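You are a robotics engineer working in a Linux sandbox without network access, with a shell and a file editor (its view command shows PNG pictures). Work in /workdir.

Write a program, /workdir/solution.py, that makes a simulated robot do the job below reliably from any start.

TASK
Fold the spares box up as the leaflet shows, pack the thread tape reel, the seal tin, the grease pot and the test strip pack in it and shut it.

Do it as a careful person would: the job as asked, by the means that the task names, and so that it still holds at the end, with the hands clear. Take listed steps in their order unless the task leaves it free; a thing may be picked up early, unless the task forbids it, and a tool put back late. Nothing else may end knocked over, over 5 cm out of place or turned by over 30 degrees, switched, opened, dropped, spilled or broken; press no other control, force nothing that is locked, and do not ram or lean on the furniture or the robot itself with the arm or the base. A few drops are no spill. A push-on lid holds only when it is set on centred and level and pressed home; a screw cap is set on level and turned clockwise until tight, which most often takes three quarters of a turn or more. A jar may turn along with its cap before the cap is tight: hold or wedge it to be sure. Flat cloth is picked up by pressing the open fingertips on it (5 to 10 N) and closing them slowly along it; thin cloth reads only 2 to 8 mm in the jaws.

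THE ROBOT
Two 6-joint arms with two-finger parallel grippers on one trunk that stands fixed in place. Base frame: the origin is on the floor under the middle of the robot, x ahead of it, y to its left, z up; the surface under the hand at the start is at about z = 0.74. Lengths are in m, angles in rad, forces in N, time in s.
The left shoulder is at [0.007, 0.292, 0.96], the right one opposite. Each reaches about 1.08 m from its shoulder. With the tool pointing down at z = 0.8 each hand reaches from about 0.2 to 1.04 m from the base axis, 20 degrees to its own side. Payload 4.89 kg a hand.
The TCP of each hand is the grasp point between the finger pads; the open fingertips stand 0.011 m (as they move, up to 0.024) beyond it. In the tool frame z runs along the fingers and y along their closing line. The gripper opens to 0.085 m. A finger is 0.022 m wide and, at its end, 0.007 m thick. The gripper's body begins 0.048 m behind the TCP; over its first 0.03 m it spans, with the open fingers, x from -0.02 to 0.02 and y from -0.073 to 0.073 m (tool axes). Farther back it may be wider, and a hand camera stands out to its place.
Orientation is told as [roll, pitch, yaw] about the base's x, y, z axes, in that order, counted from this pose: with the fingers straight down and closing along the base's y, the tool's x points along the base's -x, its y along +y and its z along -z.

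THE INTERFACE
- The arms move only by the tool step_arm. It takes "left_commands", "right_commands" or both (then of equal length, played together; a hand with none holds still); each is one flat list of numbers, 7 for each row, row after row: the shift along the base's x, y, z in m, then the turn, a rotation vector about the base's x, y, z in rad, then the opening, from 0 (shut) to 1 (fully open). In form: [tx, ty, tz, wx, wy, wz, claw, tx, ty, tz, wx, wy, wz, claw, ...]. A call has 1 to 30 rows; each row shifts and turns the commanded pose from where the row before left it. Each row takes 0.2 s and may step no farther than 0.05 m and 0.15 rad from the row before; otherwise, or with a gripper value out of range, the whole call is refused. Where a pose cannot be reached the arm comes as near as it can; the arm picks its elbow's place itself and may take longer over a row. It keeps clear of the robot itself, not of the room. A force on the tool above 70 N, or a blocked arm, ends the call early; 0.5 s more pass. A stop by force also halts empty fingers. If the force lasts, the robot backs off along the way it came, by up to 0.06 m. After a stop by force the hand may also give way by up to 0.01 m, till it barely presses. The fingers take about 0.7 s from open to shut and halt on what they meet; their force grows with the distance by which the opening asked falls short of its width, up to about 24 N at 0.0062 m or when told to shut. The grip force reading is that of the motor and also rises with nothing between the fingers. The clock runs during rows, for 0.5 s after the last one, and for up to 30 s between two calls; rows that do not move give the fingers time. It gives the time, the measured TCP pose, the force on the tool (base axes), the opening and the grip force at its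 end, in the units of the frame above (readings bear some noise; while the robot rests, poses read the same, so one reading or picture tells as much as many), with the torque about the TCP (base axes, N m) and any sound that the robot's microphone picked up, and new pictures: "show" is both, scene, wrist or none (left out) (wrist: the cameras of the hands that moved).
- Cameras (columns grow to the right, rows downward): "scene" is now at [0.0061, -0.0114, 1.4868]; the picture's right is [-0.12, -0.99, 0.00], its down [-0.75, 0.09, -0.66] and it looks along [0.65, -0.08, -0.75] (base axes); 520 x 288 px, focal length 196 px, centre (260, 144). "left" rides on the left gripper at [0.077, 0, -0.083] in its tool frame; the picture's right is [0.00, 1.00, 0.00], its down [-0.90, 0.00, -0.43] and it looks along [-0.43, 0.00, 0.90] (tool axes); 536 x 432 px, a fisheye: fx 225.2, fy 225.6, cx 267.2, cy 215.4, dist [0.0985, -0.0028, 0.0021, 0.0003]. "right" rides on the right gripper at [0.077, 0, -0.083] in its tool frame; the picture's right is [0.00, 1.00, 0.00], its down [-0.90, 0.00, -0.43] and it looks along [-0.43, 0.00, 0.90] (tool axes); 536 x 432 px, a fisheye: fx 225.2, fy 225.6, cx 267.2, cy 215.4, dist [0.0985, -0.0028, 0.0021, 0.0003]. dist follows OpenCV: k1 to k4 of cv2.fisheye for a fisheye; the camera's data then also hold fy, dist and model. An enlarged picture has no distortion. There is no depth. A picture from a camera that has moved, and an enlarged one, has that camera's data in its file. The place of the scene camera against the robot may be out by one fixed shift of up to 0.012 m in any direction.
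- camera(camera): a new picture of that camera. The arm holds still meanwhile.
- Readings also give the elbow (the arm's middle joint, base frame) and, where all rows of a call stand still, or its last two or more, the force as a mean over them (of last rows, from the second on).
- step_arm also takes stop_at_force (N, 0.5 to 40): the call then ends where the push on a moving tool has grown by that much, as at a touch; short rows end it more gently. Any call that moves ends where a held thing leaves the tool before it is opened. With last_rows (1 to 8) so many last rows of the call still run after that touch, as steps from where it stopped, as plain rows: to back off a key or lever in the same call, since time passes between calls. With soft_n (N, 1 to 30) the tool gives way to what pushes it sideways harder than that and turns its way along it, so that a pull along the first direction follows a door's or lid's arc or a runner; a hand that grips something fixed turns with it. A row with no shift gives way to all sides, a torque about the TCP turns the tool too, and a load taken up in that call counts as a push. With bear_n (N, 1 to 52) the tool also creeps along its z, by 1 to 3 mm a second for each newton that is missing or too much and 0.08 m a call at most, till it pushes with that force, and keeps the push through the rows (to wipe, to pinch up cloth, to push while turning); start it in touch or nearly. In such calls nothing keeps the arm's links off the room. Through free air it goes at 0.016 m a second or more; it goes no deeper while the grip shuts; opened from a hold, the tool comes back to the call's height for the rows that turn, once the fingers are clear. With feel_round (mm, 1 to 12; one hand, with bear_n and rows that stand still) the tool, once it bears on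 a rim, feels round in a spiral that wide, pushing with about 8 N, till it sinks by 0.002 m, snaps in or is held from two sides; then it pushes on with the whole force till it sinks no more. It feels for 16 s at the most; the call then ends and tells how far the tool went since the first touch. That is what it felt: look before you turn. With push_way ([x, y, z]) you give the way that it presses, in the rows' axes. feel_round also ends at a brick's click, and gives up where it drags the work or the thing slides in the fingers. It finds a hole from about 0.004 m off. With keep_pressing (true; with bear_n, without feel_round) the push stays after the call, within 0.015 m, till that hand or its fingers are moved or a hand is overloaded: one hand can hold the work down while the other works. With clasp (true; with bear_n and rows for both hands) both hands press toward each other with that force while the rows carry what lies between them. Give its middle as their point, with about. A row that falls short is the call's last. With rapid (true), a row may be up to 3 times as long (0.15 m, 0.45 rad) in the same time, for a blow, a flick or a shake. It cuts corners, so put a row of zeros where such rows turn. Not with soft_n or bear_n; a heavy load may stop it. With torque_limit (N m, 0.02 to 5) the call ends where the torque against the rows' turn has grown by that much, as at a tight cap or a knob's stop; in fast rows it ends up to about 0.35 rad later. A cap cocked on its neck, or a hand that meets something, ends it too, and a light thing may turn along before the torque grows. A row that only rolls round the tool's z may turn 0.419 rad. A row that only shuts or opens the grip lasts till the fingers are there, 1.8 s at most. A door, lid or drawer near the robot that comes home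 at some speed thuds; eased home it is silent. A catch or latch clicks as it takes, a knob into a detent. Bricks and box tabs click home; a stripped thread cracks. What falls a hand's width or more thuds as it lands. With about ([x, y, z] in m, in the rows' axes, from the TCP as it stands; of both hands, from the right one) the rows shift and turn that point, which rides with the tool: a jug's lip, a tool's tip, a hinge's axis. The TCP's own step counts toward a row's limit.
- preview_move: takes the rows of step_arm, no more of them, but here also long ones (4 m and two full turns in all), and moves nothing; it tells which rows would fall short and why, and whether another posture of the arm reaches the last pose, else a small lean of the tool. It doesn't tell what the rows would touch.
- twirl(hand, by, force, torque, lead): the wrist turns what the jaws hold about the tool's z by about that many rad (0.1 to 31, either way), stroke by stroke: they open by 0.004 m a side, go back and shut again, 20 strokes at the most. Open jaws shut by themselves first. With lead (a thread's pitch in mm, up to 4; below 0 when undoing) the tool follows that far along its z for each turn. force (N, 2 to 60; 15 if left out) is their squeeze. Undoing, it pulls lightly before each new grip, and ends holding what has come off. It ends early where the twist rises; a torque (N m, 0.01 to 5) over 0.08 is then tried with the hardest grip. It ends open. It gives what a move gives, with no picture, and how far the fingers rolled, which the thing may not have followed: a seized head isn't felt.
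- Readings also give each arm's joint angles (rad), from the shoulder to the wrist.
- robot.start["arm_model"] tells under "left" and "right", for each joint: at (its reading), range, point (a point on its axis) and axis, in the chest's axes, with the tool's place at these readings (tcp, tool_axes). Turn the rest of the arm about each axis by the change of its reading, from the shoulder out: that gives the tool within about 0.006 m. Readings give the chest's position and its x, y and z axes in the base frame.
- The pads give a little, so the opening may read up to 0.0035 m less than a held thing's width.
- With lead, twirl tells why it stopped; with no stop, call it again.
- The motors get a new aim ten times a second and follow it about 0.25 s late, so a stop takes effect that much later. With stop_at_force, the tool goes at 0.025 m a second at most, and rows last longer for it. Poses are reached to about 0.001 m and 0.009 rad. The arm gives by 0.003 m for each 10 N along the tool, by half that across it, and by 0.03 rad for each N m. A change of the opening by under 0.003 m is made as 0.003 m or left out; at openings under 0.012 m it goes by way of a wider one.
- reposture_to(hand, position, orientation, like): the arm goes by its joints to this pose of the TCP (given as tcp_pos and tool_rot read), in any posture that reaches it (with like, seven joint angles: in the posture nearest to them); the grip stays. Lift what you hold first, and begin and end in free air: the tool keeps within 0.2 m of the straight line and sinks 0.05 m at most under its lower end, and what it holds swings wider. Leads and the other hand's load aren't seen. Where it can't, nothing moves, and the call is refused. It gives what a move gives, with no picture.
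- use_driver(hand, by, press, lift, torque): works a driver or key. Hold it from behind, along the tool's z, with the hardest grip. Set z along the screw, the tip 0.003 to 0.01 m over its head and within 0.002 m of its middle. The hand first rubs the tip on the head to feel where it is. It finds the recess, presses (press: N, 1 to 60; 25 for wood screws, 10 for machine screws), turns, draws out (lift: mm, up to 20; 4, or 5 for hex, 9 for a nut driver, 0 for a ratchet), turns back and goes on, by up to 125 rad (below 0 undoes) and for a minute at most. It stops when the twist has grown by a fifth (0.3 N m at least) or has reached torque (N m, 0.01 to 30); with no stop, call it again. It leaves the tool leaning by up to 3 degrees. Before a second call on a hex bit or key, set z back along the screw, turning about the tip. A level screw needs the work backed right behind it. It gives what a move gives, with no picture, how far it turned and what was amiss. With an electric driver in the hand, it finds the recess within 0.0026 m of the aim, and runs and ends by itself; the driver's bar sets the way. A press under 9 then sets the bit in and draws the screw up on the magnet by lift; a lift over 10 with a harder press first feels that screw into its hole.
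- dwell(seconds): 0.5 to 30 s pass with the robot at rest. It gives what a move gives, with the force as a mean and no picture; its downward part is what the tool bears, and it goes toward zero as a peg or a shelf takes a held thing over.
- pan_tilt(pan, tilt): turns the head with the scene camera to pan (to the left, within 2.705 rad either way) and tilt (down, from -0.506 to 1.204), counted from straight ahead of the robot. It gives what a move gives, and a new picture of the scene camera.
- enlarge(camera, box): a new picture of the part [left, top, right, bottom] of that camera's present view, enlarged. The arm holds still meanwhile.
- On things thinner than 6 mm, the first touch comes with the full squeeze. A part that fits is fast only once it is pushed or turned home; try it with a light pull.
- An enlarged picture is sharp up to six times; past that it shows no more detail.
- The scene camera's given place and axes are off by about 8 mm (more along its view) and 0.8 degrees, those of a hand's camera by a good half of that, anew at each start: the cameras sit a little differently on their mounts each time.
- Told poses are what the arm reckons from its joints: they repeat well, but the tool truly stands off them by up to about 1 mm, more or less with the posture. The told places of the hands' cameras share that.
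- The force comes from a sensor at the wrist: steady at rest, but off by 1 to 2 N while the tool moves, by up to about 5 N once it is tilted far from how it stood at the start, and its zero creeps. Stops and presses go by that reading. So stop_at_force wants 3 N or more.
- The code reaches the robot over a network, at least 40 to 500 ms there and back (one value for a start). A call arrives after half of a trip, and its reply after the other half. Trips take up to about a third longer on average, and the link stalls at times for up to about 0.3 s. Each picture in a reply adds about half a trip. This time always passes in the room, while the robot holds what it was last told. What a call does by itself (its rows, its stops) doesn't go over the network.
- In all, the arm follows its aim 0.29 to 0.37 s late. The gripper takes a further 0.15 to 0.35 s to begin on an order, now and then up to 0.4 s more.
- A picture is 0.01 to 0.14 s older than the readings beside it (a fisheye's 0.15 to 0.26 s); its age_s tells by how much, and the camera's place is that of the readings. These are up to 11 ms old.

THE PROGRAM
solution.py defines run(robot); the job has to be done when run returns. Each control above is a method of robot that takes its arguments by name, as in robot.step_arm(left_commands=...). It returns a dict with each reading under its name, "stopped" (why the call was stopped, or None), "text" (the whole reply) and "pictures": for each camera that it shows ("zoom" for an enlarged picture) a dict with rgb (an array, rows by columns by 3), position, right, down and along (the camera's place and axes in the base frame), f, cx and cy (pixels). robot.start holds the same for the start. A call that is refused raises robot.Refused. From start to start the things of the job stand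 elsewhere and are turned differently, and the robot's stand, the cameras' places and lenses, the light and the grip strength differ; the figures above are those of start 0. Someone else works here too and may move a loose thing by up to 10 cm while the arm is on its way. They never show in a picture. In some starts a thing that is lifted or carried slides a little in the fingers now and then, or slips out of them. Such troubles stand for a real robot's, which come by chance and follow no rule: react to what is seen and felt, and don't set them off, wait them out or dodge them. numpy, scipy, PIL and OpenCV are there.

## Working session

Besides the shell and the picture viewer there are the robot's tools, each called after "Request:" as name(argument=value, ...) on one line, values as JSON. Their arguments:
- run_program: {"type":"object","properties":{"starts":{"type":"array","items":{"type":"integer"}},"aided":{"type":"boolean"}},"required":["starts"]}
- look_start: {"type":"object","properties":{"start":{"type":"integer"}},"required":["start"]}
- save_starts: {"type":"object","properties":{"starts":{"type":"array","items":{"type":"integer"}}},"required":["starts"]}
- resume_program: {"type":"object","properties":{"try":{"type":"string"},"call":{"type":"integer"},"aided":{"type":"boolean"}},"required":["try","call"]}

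Start 0 reads:
t: 0.0
left_tcp_pos: [0.6462, 0.0332, 0.994]
left_tool_rot: [0.0, -0.002, 0.002]
left_contact_force: [0.0, 0.0, 0.0]
left_torque: [0.0, 0.0, 0.0]
left_opening: 0.0851
left_grip_force: 0.0
left_joint angles: [0.391, 0.513, 0.0, 1.3, 1.815, 1.571, 0.393]
left_elbow: [0.2498, 0.334, 1.3301]
right_tcp_pos: [0.5513, -0.4819, 1.0168]
right_tool_rot: [0.0, 0.0, -0.002]
right_contact_force: [0.0, 0.0, 0.0]
right_torque: [0.0, 0.0, 0.0]
right_opening: 0.0851
right_grip_force: 0.1
right_joint angles: [-0.4, 0.014, 0.0, 1.885, 1.897, 1.571, -0.398]
right_elbow: [0.0678, -0.4159, 1.3849]
chest position: [0.0001, 0.0, 0.9599]
chest axes: [[1.0, 0.0004, 0.0], [-0.0004, 1.0, 0.0], [0.0, 0.0, 1.0]]
head pan, tilt: [-0.122, 0.852]
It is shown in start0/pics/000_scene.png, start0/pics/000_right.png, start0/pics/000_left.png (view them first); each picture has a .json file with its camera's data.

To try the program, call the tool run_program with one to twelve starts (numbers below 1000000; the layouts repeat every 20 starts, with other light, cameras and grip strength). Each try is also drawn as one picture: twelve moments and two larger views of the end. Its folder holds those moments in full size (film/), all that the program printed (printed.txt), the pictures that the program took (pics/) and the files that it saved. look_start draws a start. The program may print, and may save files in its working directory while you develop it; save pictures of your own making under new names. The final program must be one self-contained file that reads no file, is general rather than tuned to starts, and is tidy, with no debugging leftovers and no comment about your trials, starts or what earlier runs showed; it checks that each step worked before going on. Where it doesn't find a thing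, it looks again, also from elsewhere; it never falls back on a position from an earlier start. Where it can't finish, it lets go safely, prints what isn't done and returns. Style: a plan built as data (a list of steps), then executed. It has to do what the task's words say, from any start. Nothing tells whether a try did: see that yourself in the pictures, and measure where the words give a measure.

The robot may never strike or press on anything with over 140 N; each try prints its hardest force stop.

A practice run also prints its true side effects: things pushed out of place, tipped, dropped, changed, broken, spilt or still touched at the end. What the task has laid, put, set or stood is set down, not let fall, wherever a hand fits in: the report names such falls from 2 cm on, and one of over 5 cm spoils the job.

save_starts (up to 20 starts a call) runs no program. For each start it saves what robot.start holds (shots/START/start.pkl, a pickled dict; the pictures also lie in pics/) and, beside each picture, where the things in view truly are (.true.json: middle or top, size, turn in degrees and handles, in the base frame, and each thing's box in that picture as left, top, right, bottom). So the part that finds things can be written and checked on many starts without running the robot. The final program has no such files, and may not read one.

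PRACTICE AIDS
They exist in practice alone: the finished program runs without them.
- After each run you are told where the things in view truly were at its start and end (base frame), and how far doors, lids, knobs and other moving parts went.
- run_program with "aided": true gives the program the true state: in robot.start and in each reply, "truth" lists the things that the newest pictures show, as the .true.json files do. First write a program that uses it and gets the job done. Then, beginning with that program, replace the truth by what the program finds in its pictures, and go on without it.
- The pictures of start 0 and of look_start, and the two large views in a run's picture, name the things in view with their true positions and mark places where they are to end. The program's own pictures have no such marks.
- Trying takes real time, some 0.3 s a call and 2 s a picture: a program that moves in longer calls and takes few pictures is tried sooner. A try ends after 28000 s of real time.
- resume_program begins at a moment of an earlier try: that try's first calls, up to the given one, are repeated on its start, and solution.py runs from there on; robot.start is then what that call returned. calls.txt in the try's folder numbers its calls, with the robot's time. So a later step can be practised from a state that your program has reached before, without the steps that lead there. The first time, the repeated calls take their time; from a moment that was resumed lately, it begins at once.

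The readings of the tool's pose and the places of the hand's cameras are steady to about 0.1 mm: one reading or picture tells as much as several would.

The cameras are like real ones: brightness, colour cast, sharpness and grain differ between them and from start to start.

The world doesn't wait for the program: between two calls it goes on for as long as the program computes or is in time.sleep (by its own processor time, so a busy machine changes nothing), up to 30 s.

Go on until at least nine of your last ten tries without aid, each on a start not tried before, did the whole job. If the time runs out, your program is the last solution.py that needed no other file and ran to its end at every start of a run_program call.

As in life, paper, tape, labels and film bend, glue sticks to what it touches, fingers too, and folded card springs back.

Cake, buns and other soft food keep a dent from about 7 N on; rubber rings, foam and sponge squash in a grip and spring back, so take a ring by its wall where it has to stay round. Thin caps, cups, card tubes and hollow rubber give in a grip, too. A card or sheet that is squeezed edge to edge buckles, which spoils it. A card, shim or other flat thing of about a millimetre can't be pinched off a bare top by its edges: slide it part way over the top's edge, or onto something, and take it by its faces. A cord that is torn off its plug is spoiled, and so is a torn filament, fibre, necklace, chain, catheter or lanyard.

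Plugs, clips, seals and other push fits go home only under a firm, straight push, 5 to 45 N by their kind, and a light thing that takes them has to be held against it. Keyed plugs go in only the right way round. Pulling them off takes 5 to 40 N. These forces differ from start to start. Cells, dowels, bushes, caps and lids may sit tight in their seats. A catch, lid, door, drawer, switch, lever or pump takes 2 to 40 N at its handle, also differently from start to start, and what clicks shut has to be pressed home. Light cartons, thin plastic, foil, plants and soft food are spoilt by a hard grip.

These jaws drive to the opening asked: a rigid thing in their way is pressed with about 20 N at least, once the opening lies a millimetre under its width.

```bash
cd /workdir; ls -laR . | head -50; cat start0/pics/*.json
```

```text
.:
total 16
drwxr-xr-x  4 agent agent 4096 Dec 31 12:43 .
drwxr-xr-x 22 root  root  4096 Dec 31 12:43 ..
drwxr-xr-x  2 agent agent 4096 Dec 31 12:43 pics
drwxr-xr-x  3 agent agent 4096 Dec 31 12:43 start0

./pics:
total 8
drwxr-xr-x 2 agent agent 4096 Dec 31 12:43 .
drwxr-xr-x 4 agent agent 4096 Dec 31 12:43 ..

./start0:
total 12
drwxr-xr-x 3 agent agent 4096 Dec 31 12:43 .
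drwxr-xr-x 4 agent agent 4096 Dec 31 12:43 ..
drwxr-xr-x 2 agent agent 4096 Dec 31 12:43 pics

./start0/pics:
total 920
drwxr-xr-x 2 agent agent   4096 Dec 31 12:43 .
drwxr-xr-x 3 agent agent   4096 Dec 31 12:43 ..
-rw-r--r-- 1 agent agent    272 Jan  1  1970 000_left.json
-rw-r--r-- 1 agent agent 317449 Jan  1  1970 000_left.png
-rw-r--r-- 1 agent agent    273 Jan  1  1970 000_right.json
-rw-r--r-- 1 agent agent 335105 Jan  1  1970 000_right.png
-rw-r--r-- 1 agent agent    199 Jan  1  1970 000_scene.json
-rw-r--r-- 1 agent agent 263533 Jan  1  1970 000_scene.png
{"position": [0.5679, 0.0329, 1.0772], "right": [0.0002, 1.0, -0.0004], "down": [0.9019, 0.0001, 0.4321], "along": [0.4321, -0.0004, -0.9019], "f": 225.2, "cx": 267.2, "cy": 215.4, "fy": 225.6, "dist": [0.0985, -0.0028, 0.0021, 0.0003], "model": "fisheye", "age_s": 0.174}{"position": [0.4745, -0.4818, 1.0999], "right": [0.0029, 1.0, 0.0007], "down": [0.9027, -0.0028, 0.4303], "along": [0.4303, -0.0006, -0.9027], "f": 225.2, "cx": 267.2, "cy": 215.4, "fy": 225.6, "dist": [0.0985, -0.0028, 0.0021, 0.0003], "model": "fisheye", "age_s": 0.183}{"position": [0.0061, -0.0114, 1.4868], "right": [-0.1223, -0.9925, 0.0], "down": [-0.7472, 0.0921, -0.6582], "along": [0.6533, -0.0805, -0.7528], "f": 195.5, "cx": 260.0, "cy": 144.0, "age_s": 0.08}
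```

View /workdir/start0/pics/000_scene.png

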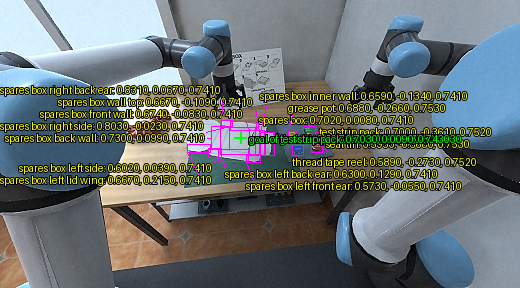

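View /workdir/start0/pics/000_right.png

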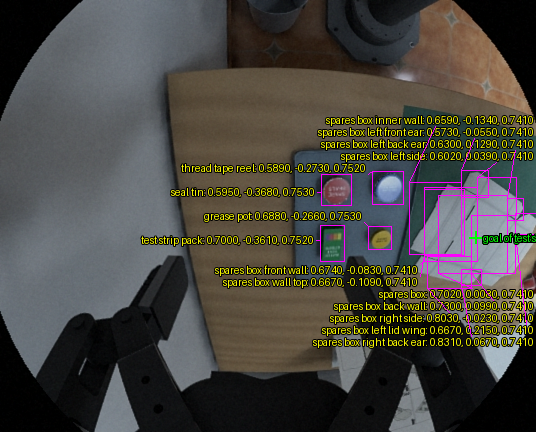

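View /workdir/start0/pics/000_left.png

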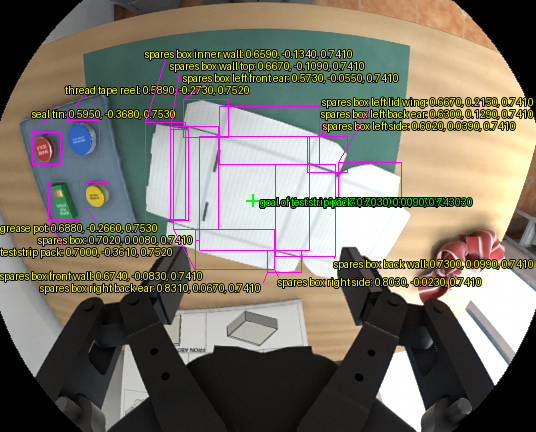

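Request:
save_starts(starts=[0,1,2,3,4,5,6,7,8,9,10,11,12,13,14,15,16,17,18,19])

```text
shots/0: start.pkl, pics/000_scene.true.json, pics/000_right.true.json, pics/000_left.true.json
shots/1: start.pkl, pics/000_scene.true.json, pics/000_right.true.json, pics/000_left.true.json
shots/2: start.pkl, pics/000_scene.true.json, pics/000_right.true.json, pics/000_left.true.json
shots/3: start.pkl, pics/000_scene.true.json, pics/000_right.true.json, pics/000_left.true.json
shots/4: start.pkl, pics/000_scene.true.json, pics/000_right.true.json, pics/000_left.true.json
shots/5: start.pkl, pics/000_scene.true.json, pics/000_right.true.json, pics/000_left.true.json
shots/6: start.pkl, pics/000_scene.true.json, pics/000_right.true.json, pics/000_left.true.json
shots/7: start.pkl, pics/000_scene.true.json, pics/000_right.true.json, pics/000_left.true.json
shots/8: start.pkl, pics/000_scene.true.json, pics/000_right.true.json, pics/000_left.true.json
shots/9: start.pkl, pics/000_scene.true.json, pics/000_right.true.json, pics/000_left.true.json
shots/10: start.pkl, pics/000_scene.true.json, pics/000_right.true.json, pics/000_left.true.json
shots/11: start.pkl, pics/000_scene.true.json, pics/000_right.true.json, pics/000_left.true.json
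shots/12: start.pkl, pics/000_scene.true.json, pics/000_right.true.json, pics/000_left.true.json
shots/13: start.pkl, pics/000_scene.true.json, pics/000_right.true.json, pics/000_left.true.json
shots/14: start.pkl, pics/000_scene.true.json, pics/000_right.true.json, pics/000_left.true.json
shots/15: start.pkl, pics/000_scene.true.json, pics/000_right.true.json, pics/000_left.true.json
shots/16: start.pkl, pics/000_scene.true.json, pics/000_right.true.json, pics/000_left.true.json
shots/17: start.pkl, pics/000_scene.true.json, pics/000_right.true.json, pics/000_left.true.json
shots/18: start.pkl, pics/000_scene.true.json, pics/000_right.true.json, pics/000_left.true.json
shots/19: start.pkl, pics/000_scene.true.json, pics/000_right.true.json, pics/000_left.true.json
```

```bash
cd /workdir; ls -R shots | head -30; cat shots/0/pics/*scene.true.json; nproc; free -g; python3 -V; pip list 2>/dev/null
```

```text
shots:
0
1
10
11
12
13
14
15
16
17
18
19
2
3
4
5
6
7
8
9

shots/0:
pics
start.pkl

shots/0/pics:
000_left.json
000_left.png
000_left.true.json
{"time_s": 0.0, "things": [{"name": "spares box", "centre": [0.702, 0.008, 0.741], "size": [0.163, 0.143, 0.003], "yaw": -17.0, "tilt": 0, "foot_top_z": [0.74, 0.743], "box": [220, 127, 255, 154]}, {"name": "thread tape reel", "centre": [0.589, -0.273, 0.752], "size": [0.052, 0.052, 0.017], "yaw": -86.0, "tilt": 0, "foot_top_z": [0.744, 0.761], "box": [292, 145, 303, 155]}, {"name": "spares box inside", "top": [0.703, 0.009, 0.743], "size": [0.136, 0.106], "yaw": -17.0}, {"name": "seal tin", "centre": [0.595, -0.368, 0.753], "size": [0.046, 0.046, 0.018], "yaw": -86.0, "tilt": 0, "foot_top_z": [0.744, 0.762], "box": [311, 142, 322, 152]}, {"name": "grease pot", "centre": [0.688, -0.266, 0.753], "size": [0.04, 0.04, 0.019], "yaw":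 -86.0, "tilt": 0, "foot_top_z": [0.744, 0.763], "box": [288, 131, 296, 139]}, {"name": "test strip pack", "centre": [0.7, -0.361, 0.752], "size": [0.036, 0.07, 0.017], "yaw": -86.0, "tilt": 0, "foot_top_z": [0.744, 0.761], "box": [303, 126, 315, 138]}, {"name": "spares box left side", "centre": [0.602, 0.039, 0.741], "moves": "turns", "axis": [0.29, 0.96, 0.0], "pivot": [0.625, 0.032, 0.741], "now": -0.0, "shut_open": [90.0, 0.0], "box": [218, 149, 248, 161]}, {"name": "spares box left back ear", "centre": [0.63, 0.129, 0.741], "handles": [[0.645, 0.145, 0.741]], "moves": "turns", "axis": [0.96, -0.29, 0.0], "pivot": [0.621, 0.104, 0.741], "now": 0.0, "shut_open": [90.0, 0.0], "box": [208, 148, 221, 157]}, {"name": "spares box back wall", "centre": [0.73, 0.099, 0.741], "moves": "turns", "axis": [0.96, -0.29, 0.0], "pivot": [0.723, 0.076, 0.741], "now": -0.0, "shut_open": [90.0, 0.0], "box": [211, 126, 229, 149]}, {"name": "spares box left front ear", "centre": [0.573, -0.055, 0.741], "handles": [[0.576, -0.079, 0.741]], "moves": "turns", "axis": [-0.96, 0.29, 0.0], "pivot": [0.581, -0.026, 0.741], "now": -0.0, "shut_open": [90.0, 0.0], "box": [246, 154, 260, 162]}, {"name": "spares box front wall", "centre": [0.674, -0.083, 0.741], "moves": "turns", "axis": [-0.96, 0.29, 0.0], "pivot": [0.681, -0.061, 0.741], "now": -0.0, "shut_open": [90.0, 0.0], "box": [249, 130, 264, 155]}, {"name": "spares box wall top", "centre": [0.667, -0.109, 0.741], "moves": "turns", "axis": [-0.96, 0.29, 0.0], "pivot": [0.668, -0.106, 0.741], "now": -0.0, "shut_open": [90.0, 0.0], "box": [259, 132, 265, 155]}, {"name": "spares box right side", "centre": [0.803, -0.023, 0.741], "moves": "turns", "axis": [-0.29, -0.96, 0.0], "pivot": [0.78, -0.016, 0.741], "now": -0.0, "shut_open": [90.0, 0.0],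 "box": [230, 121, 256, 130]}, {"name": "spares box inner wall", "centre": [0.659, -0.134, 0.741], "handles": [[0.654, -0.149, 0.741]], "moves": "turns", "axis": [-0.96, 0.29, 0.0], "pivot": [0.666, -0.112, 0.741], "now": 0.0, "shut_open": [90.0, 0.0], "box": [260, 132, 274, 155]}, {"name": "spares box left lid wing", "centre": [0.667, 0.215, 0.741], "handles": [[0.658, 0.23, 0.741]], "moves": "turns", "axis": [0.29, 0.96, 0.0], "pivot": [0.683, 0.208, 0.741], "now": 0.0, "shut_open": [90.0, 0.0], "box": [187, 144, 210, 152]}, {"name": "spares box right back ear", "centre": [0.831, 0.067, 0.741], "handles": [[0.832, 0.088, 0.741]], "moves": "turns", "axis": [0.96, -0.29, 0.0], "pivot": [0.824, 0.042, 0.741], "now": 0.0, "shut_open": [90.0, 0.0], "box": [221, 120, 232, 126]}]}2
               total        used        free      shared  buff/cache   available
Mem:               3           0           3           0           0           3
Swap:              0           0           0
Python 3.13.15
```

```bash
cd /workdir; cat > show_truth.py <<'E'
import json,sys,glob
for s in sys.argv[1:]:
    d={}
    for f in glob.glob(f'shots/{s}/pics/*.true.json'):
        for t in json.load(open(f))['things']:
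            t.pop('box',None); d[t['name']]=t
    print('---',s)
    for k in sorted(d): print(d[k])
E
python3 show_truth.py 0 1; python3 -c "
import pickle
d=pickle.load(open('shots/0/start.pkl','rb'))
for k,v in d.items():
    if k!='pictures': print(k,':',v)
print({k:{a:b for a,b in v.items() if a!='rgb'} for k,v in d['pictures'].items()})
import numpy,scipy,cv2;print(numpy.__version__,scipy.__version__,cv2.__version__)
"; python3 -c "import matplotlib"; python3 -c "import mujoco"
```

```text
--- 0
{'name': 'grease pot', 'centre': [0.688, -0.266, 0.753], 'size': [0.04, 0.04, 0.019], 'yaw': -86.0, 'tilt': 0, 'foot_top_z': [0.744, 0.763]}
{'name': 'seal tin', 'centre': [0.595, -0.368, 0.753], 'size': [0.046, 0.046, 0.018], 'yaw': -86.0, 'tilt': 0, 'foot_top_z': [0.744, 0.762]}
{'name': 'spares box', 'centre': [0.702, 0.008, 0.741], 'size': [0.163, 0.143, 0.003], 'yaw': -17.0, 'tilt': 0, 'foot_top_z': [0.74, 0.743]}
{'name': 'spares box back wall', 'centre': [0.73, 0.099, 0.741], 'moves': 'turns', 'axis': [0.96, -0.29, 0.0], 'pivot': [0.723, 0.076, 0.741], 'now': -0.0, 'shut_open': [90.0, 0.0]}
{'name': 'spares box front wall', 'centre': [0.674, -0.083, 0.741], 'moves': 'turns', 'axis': [-0.96, 0.29, 0.0], 'pivot': [0.681, -0.061, 0.741], 'now': -0.0, 'shut_open': [90.0, 0.0]}
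{'name': 'spares box inner wall', 'centre': [0.659, -0.134, 0.741], 'handles': [[0.654, -0.149, 0.741]], 'moves': 'turns', 'axis': [-0.96, 0.29, 0.0], 'pivot': [0.666, -0.112, 0.741], 'now': 0.0, 'shut_open': [90.0, 0.0]}
{'name': 'spares box inside', 'top': [0.703, 0.009, 0.743], 'size': [0.136, 0.106], 'yaw': -17.0}
{'name': 'spares box left back ear', 'centre': [0.63, 0.129, 0.741], 'handles': [[0.645, 0.145, 0.741]], 'moves': 'turns', 'axis': [0.96, -0.29, 0.0], 'pivot': [0.621, 0.104, 0.741], 'now': 0.0, 'shut_open': [90.0, 0.0]}
{'name': 'spares box left front ear', 'centre': [0.573, -0.055, 0.741], 'handles': [[0.576, -0.079, 0.741]], 'moves': 'turns', 'axis': [-0.96, 0.29, 0.0], 'pivot': [0.581, -0.026, 0.741], 'now': -0.0, 'shut_open': [90.0, 0.0]}
{'name': 'spares box left lid wing', 'centre': [0.667, 0.215, 0.741], 'handles': [[0.658, 0.23, 0.741]], 'moves': 'turns', 'axis': [0.29, 0.96, 0.0], 'pivot': [0.683, 0.208, 0.741], 'now': 0.0, 'shut_open': [90.0, 0.0]}
{'name': 'spares box left side', 'centre': [0.602, 0.039, 0.741], 'moves': 'turns', 'axis': [0.29, 0.96, 0.0], 'pivot': [0.625, 0.032, 0.741], 'now': -0.0, 'shut_open': [90.0, 0.0]}
{'name': 'spares box right back ear', 'centre': [0.831, 0.067, 0.741], 'handles': [[0.832, 0.088, 0.741]], 'moves': 'turns', 'axis': [0.96, -0.29, 0.0], 'pivot': [0.824, 0.042, 0.741], 'now': 0.0, 'shut_open': [90.0, 0.0]}
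{'name': 'spares box right side', 'centre': [0.803, -0.023, 0.741], 'moves': 'turns', 'axis': [-0.29, -0.96, 0.0], 'pivot': [0.78, -0.016, 0.741], 'now': -0.0, 'shut_open': [90.0, 0.0]}
{'name': 'spares box wall top', 'centre': [0.667, -0.109, 0.741], 'moves': 'turns', 'axis': [-0.96, 0.29, 0.0], 'pivot': [0.668, -0.106, 0.741], 'now': -0.0, 'shut_open': [90.0, 0.0]}
{'name': 'test strip pack', 'centre': [0.7, -0.361, 0.752], 'size': [0.036, 0.07, 0.017], 'yaw': -86.0, 'tilt': 0, 'foot_top_z': [0.744, 0.761]}
{'name': 'thread tape reel', 'centre': [0.589, -0.273, 0.752], 'size': [0.052, 0.052, 0.017], 'yaw': -86.0, 'tilt': 0, 'foot_top_z': [0.744, 0.761]}
--- 1
{'name': 'grease pot', 'centre': [0.651, -0.306, 0.753], 'size': [0.04, 0.04, 0.019], 'yaw': -34.0, 'tilt': 0, 'foot_top_z': [0.744, 0.763]}
{'name': 'seal tin', 'centre': [0.674, -0.442, 0.753], 'size': [0.046, 0.046, 0.018], 'yaw': -34.0, 'tilt': 0, 'foot_top_z': [0.744, 0.762]}
{'name': 'spares box', 'centre': [0.584, -0.009, 0.741], 'size': [0.163, 0.143, 0.003], 'yaw': -71.0, 'tilt': 0, 'foot_top_z': [0.74, 0.743]}
{'name': 'spares box back wall', 'centre': [0.674, 0.023, 0.741], 'moves': 'turns', 'axis': [0.33, -0.94, 0.0], 'pivot': [0.652, 0.015, 0.741], 'now': -0.0, 'shut_open': [90.0, 0.0]}
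{'name': 'spares box front wall', 'centre': [0.495, -0.041, 0.741], 'moves': 'turns', 'axis': [-0.33, 0.94, 0.0], 'pivot': [0.517, -0.033, 0.741], 'now': -0.0, 'shut_open': [90.0, 0.0]}
{'name': 'spares box inner wall', 'centre': [0.444, -0.058, 0.741], 'handles': [[0.43, -0.063, 0.741]], 'moves': 'turns', 'axis': [-0.33, 0.94, 0.0], 'pivot': [0.466, -0.051, 0.741], 'now': 0.0, 'shut_open': [90.0, 0.0]}
{'name': 'spares box inside', 'top': [0.586, -0.008, 0.743], 'size': [0.136, 0.106], 'yaw': -71.0}
{'name': 'spares box left back ear', 'centre': [0.639, 0.122, 0.741], 'handles': [[0.661, 0.119, 0.741]], 'moves': 'turns', 'axis': [0.33, -0.94, 0.0], 'pivot': [0.613, 0.114, 0.741], 'now': 0.0, 'shut_open': [90.0, 0.0]}
{'name': 'spares box left front ear', 'centre': [0.458, 0.058, 0.741], 'handles': [[0.439, 0.041, 0.741]], 'moves': 'turns', 'axis': [-0.33, 0.94, 0.0], 'pivot': [0.485, 0.068, 0.741], 'now': -0.0, 'shut_open': [90.0, 0.0]}
{'name': 'spares box left lid wing', 'centre': [0.73, 0.143, 0.741], 'handles': [[0.736, 0.159, 0.741]], 'moves': 'turns', 'axis': [0.94, 0.33, 0.0], 'pivot': [0.733, 0.126, 0.741], 'now': 0.0, 'shut_open': [90.0, 0.0]}
{'name': 'spares box left side', 'centre': [0.549, 0.09, 0.741], 'moves': 'turns', 'axis': [0.94, 0.33, 0.0], 'pivot': [0.557, 0.068, 0.741], 'now': -0.0, 'shut_open': [90.0, 0.0]}
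{'name': 'spares box lid', 'centre': [0.759, 0.053, 0.741], 'moves': 'turns', 'axis': [0.33, -0.94, 0.0], 'pivot': [0.696, 0.031, 0.741], 'now': 0.0, 'shut_open': [90.0, 0.0]}
{'name': 'spares box right side', 'centre': [0.619, -0.108, 0.741], 'moves': 'turns', 'axis': [-0.94, -0.33, 0.0], 'pivot': [0.612, -0.086, 0.741], 'now': -0.0, 'shut_open': [90.0, 0.0]}
{'name': 'spares box wall top', 'centre': [0.469, -0.049, 0.741], 'moves': 'turns', 'axis': [-0.33, 0.94, 0.0], 'pivot': [0.473, -0.048, 0.741], 'now': -0.0, 'shut_open': [90.0, 0.0]}
{'name': 'test strip pack', 'centre': [0.732, -0.355, 0.752], 'size': [0.036, 0.07, 0.017], 'yaw': -34.0, 'tilt': 0, 'foot_top_z': [0.744, 0.761]}
{'name': 'thread tape reel', 'centre': [0.595, -0.389, 0.752], 'size': [0.052, 0.052, 0.017], 'yaw': -34.0, 'tilt': 0, 'foot_top_z': [0.744, 0.761]}
stopped : None
text : t: 0.0
left_tcp_pos: [0.6462, 0.0332, 0.994]
left_tool_rot: [0.0, -0.002, 0.002]
left_contact_force: [0.0, 0.0, 0.0]
left_torque: [0.0, 0.0, 0.0]
left_opening: 0.0851
left_grip_force: 0.0
left_joint angles: [0.391, 0.513, 0.0, 1.3, 1.815, 1.571, 0.393]
left_elbow: [0.2498, 0.334, 1.3301]
right_tcp_pos: [0.5513, -0.4819, 1.0168]
right_tool_rot: [0.0, 0.0, -0.002]
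right_contact_force: [0.0, 0.0, 0.0]
right_torque: [0.0, 0.0, 0.0]
right_opening: 0.0851
right_grip_force: 0.1
right_joint angles: [-0.4, 0.014, 0.0, 1.885, 1.897, 1.571, -0.398]
right_elbow: [0.0678, -0.4159, 1.3849]
chest position: [0.0001, 0.0, 0.9599]
chest axes: [[1.0, 0.0004, 0.0], [-0.0004, 1.0, 0.0], [0.0, 0.0, 1.0]]
head pan, tilt: [-0.122, 0.852]
t : 0.0
left_tcp_pos : [0.6462, 0.0332, 0.994]
left_tool_rot : [0.0, -0.002, 0.002]
left_contact_force : [0.0, 0.0, 0.0]
left_torque : [0.0, 0.0, 0.0]
left_opening : 0.0851
left_grip_force : 0.0
left_joint angles : [0.391, 0.513, 0.0, 1.3, 1.815, 1.571, 0.393]
left_elbow : [0.2498, 0.334, 1.3301]
right_tcp_pos : [0.5513, -0.4819, 1.0168]
right_tool_rot : [0.0, 0.0, -0.002]
right_contact_force : [0.0, 0.0, 0.0]
right_torque : [0.0, 0.0, 0.0]
right_opening : 0.0851
right_grip_force : 0.1
right_joint angles : [-0.4, 0.014, 0.0, 1.885, 1.897, 1.571, -0.398]
right_elbow : [0.0678, -0.4159, 1.3849]
chest position : [0.0001, 0.0, 0.9599]
chest axes : [[1.0, 0.0004, 0.0], [-0.0004, 1.0, 0.0], [0.0, 0.0, 1.0]]
head pan, tilt : [-0.122, 0.852]
arm_model : {'left': {'at': [0.39148, 0.51313, 0.0, 1.30079, 1.81549, 1.57062, 0.39218], 'range': [[-2.96706, 2.96706], [-1.65806, 1.95477], [0.0, 0.0], [0.03491, 2.86234], [-1.15192, 4.76475], [-2.96706, 2.96706], [-3.05433, 3.05433]], 'point': [[0.06, 0.42, 0.0], [0.0073, 0.2924, 0.0], [0.0073, 0.2924, 0.0], [0.2502, 0.3339, 0.3703], [0.6019, 0.1887, 0.2759], [0.5534, 0.0713, 0.2759], [0.646, 0.0331, 0.1761]], 'axis': [[0.0, 0.0, -1.0], [0.3816, 0.9243, 0.0], [0.0, 0.0, 0.0], [0.3816, 0.9243, 0.0], [-0.3816, -0.9243, 0.0], [0.9243, -0.3816, 0.0016], [-0.0015, 0.0007, 1.0]], 'slides': [False, False, False, False, False, False, False], 'tcp': [0.6462, 0.033, 0.034], 'tool_axes': [[-1.0, -0.0008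, -0.0015], [-0.0008, 1.0, -0.0007], [0.0015, -0.0007, -1.0]]}, 'right': {'at': [-0.39985, 0.01326, 0.0, 1.88461, 1.89717, 1.57045, -0.39776], 'range': [[-2.96706, 2.96706], [-1.65806, 1.95477], [0.0, 0.0], [0.03491, 2.86234], [-1.15192, 4.76475], [-2.96706, 2.96706], [-3.05433, 3.05433]], 'point': [[0.06, -0.42, 0.0], [0.1137, -0.2929, 0.0], [0.1137, -0.2929, 0.0], [0.0679, -0.4157, 0.425], [0.4098, -0.5603, 0.299], [0.4593, -0.4433, 0.299], [0.5513, -0.4822, 0.199]], 'axis': [[0.0, 0.0, 1.0], [0.3893, 0.9211, 0.0], [0.0, 0.0, 0.0], [0.3893, 0.9211, 0.0], [-0.3893, -0.9211, 0.0], [-0.9211, 0.3893, 0.0006], [-0.0005, 0.0006, -1.0]], 'slides': [False, False, False, False, False, False, False], 'tcp': [0.5513, -0.4821, 0.0569], 'tool_axes': [[-1.0, 0.0022, 0.0005], [0.0022, 1.0, 0.0006], [-0.0005, 0.0006, -1.0]]}}
{'scene': {'position': array([ 0.0061, -0.0114,  1.4868]), 'right': array([-0.1223, -0.9925,  0.    ]), 'down': array([-0.7472,  0.0921, -0.6582]), 'along': array([ 0.6533, -0.0805, -0.7528]), 'f': 195.5, 'cx': 260.0, 'cy': 144.0, 'age_s': 0.08}, 'right': {'position': array([ 0.4745, -0.4818,  1.0999]), 'right': array([2.9e-03, 1.0e+00, 7.0e-04]), 'down': array([ 0.9027, -0.0028,  0.4303]), 'along': array([ 4.303e-01, -6.000e-04, -9.027e-01]), 'f': 225.2, 'cx': 267.2, 'cy': 215.4, 'fy': 225.6, 'dist': array([ 0.0985, -0.0028,  0.0021,  0.0003]), 'model': 'fisheye', 'age_s': 0.183}, 'left': {'position': array([0.5679, 0.0329, 1.0772]), 'right': array([ 2.e-04,  1.e+00, -4.e-04]), 'down': array([9.019e-01, 1.000e-04, 4.321e-01]), 'along': array([ 4.321e-01, -4.000e-04, -9.019e-01]), 'f': 225.2, 'cx': 267.2, 'cy': 215.4, 'fy': 225.6, 'dist': array([ 0.0985, -0.0028,  0.0021,  0.0003]), 'model': 'fisheye', 'age_s': 0.174}}
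2.3.5 1.16.1 4.12.0Traceback (most recent call last):
  File "<string>", line 1, in <module>
    import matplotlib
ModuleNotFoundError: No module named 'matplotlib'
```

```bash
cd /workdir; mkdir -p v; python3 -c "
from PIL import Image
for k in range(2):
    M=Image.new('RGB',(520*3,288*4))
    for i in range(10):
        M.paste(Image.open(f'shots/{k*10+i}/pics/000_scene.png'),(520*(i%3),288*(i//3)))
    M.save(f'v/scenes{k}.png')
Image.open('shots/0/pics/000_left.png').resize((1608,1296),Image.LANCZOS).save('v/l0.png')
"
```

```text
(no output)
```

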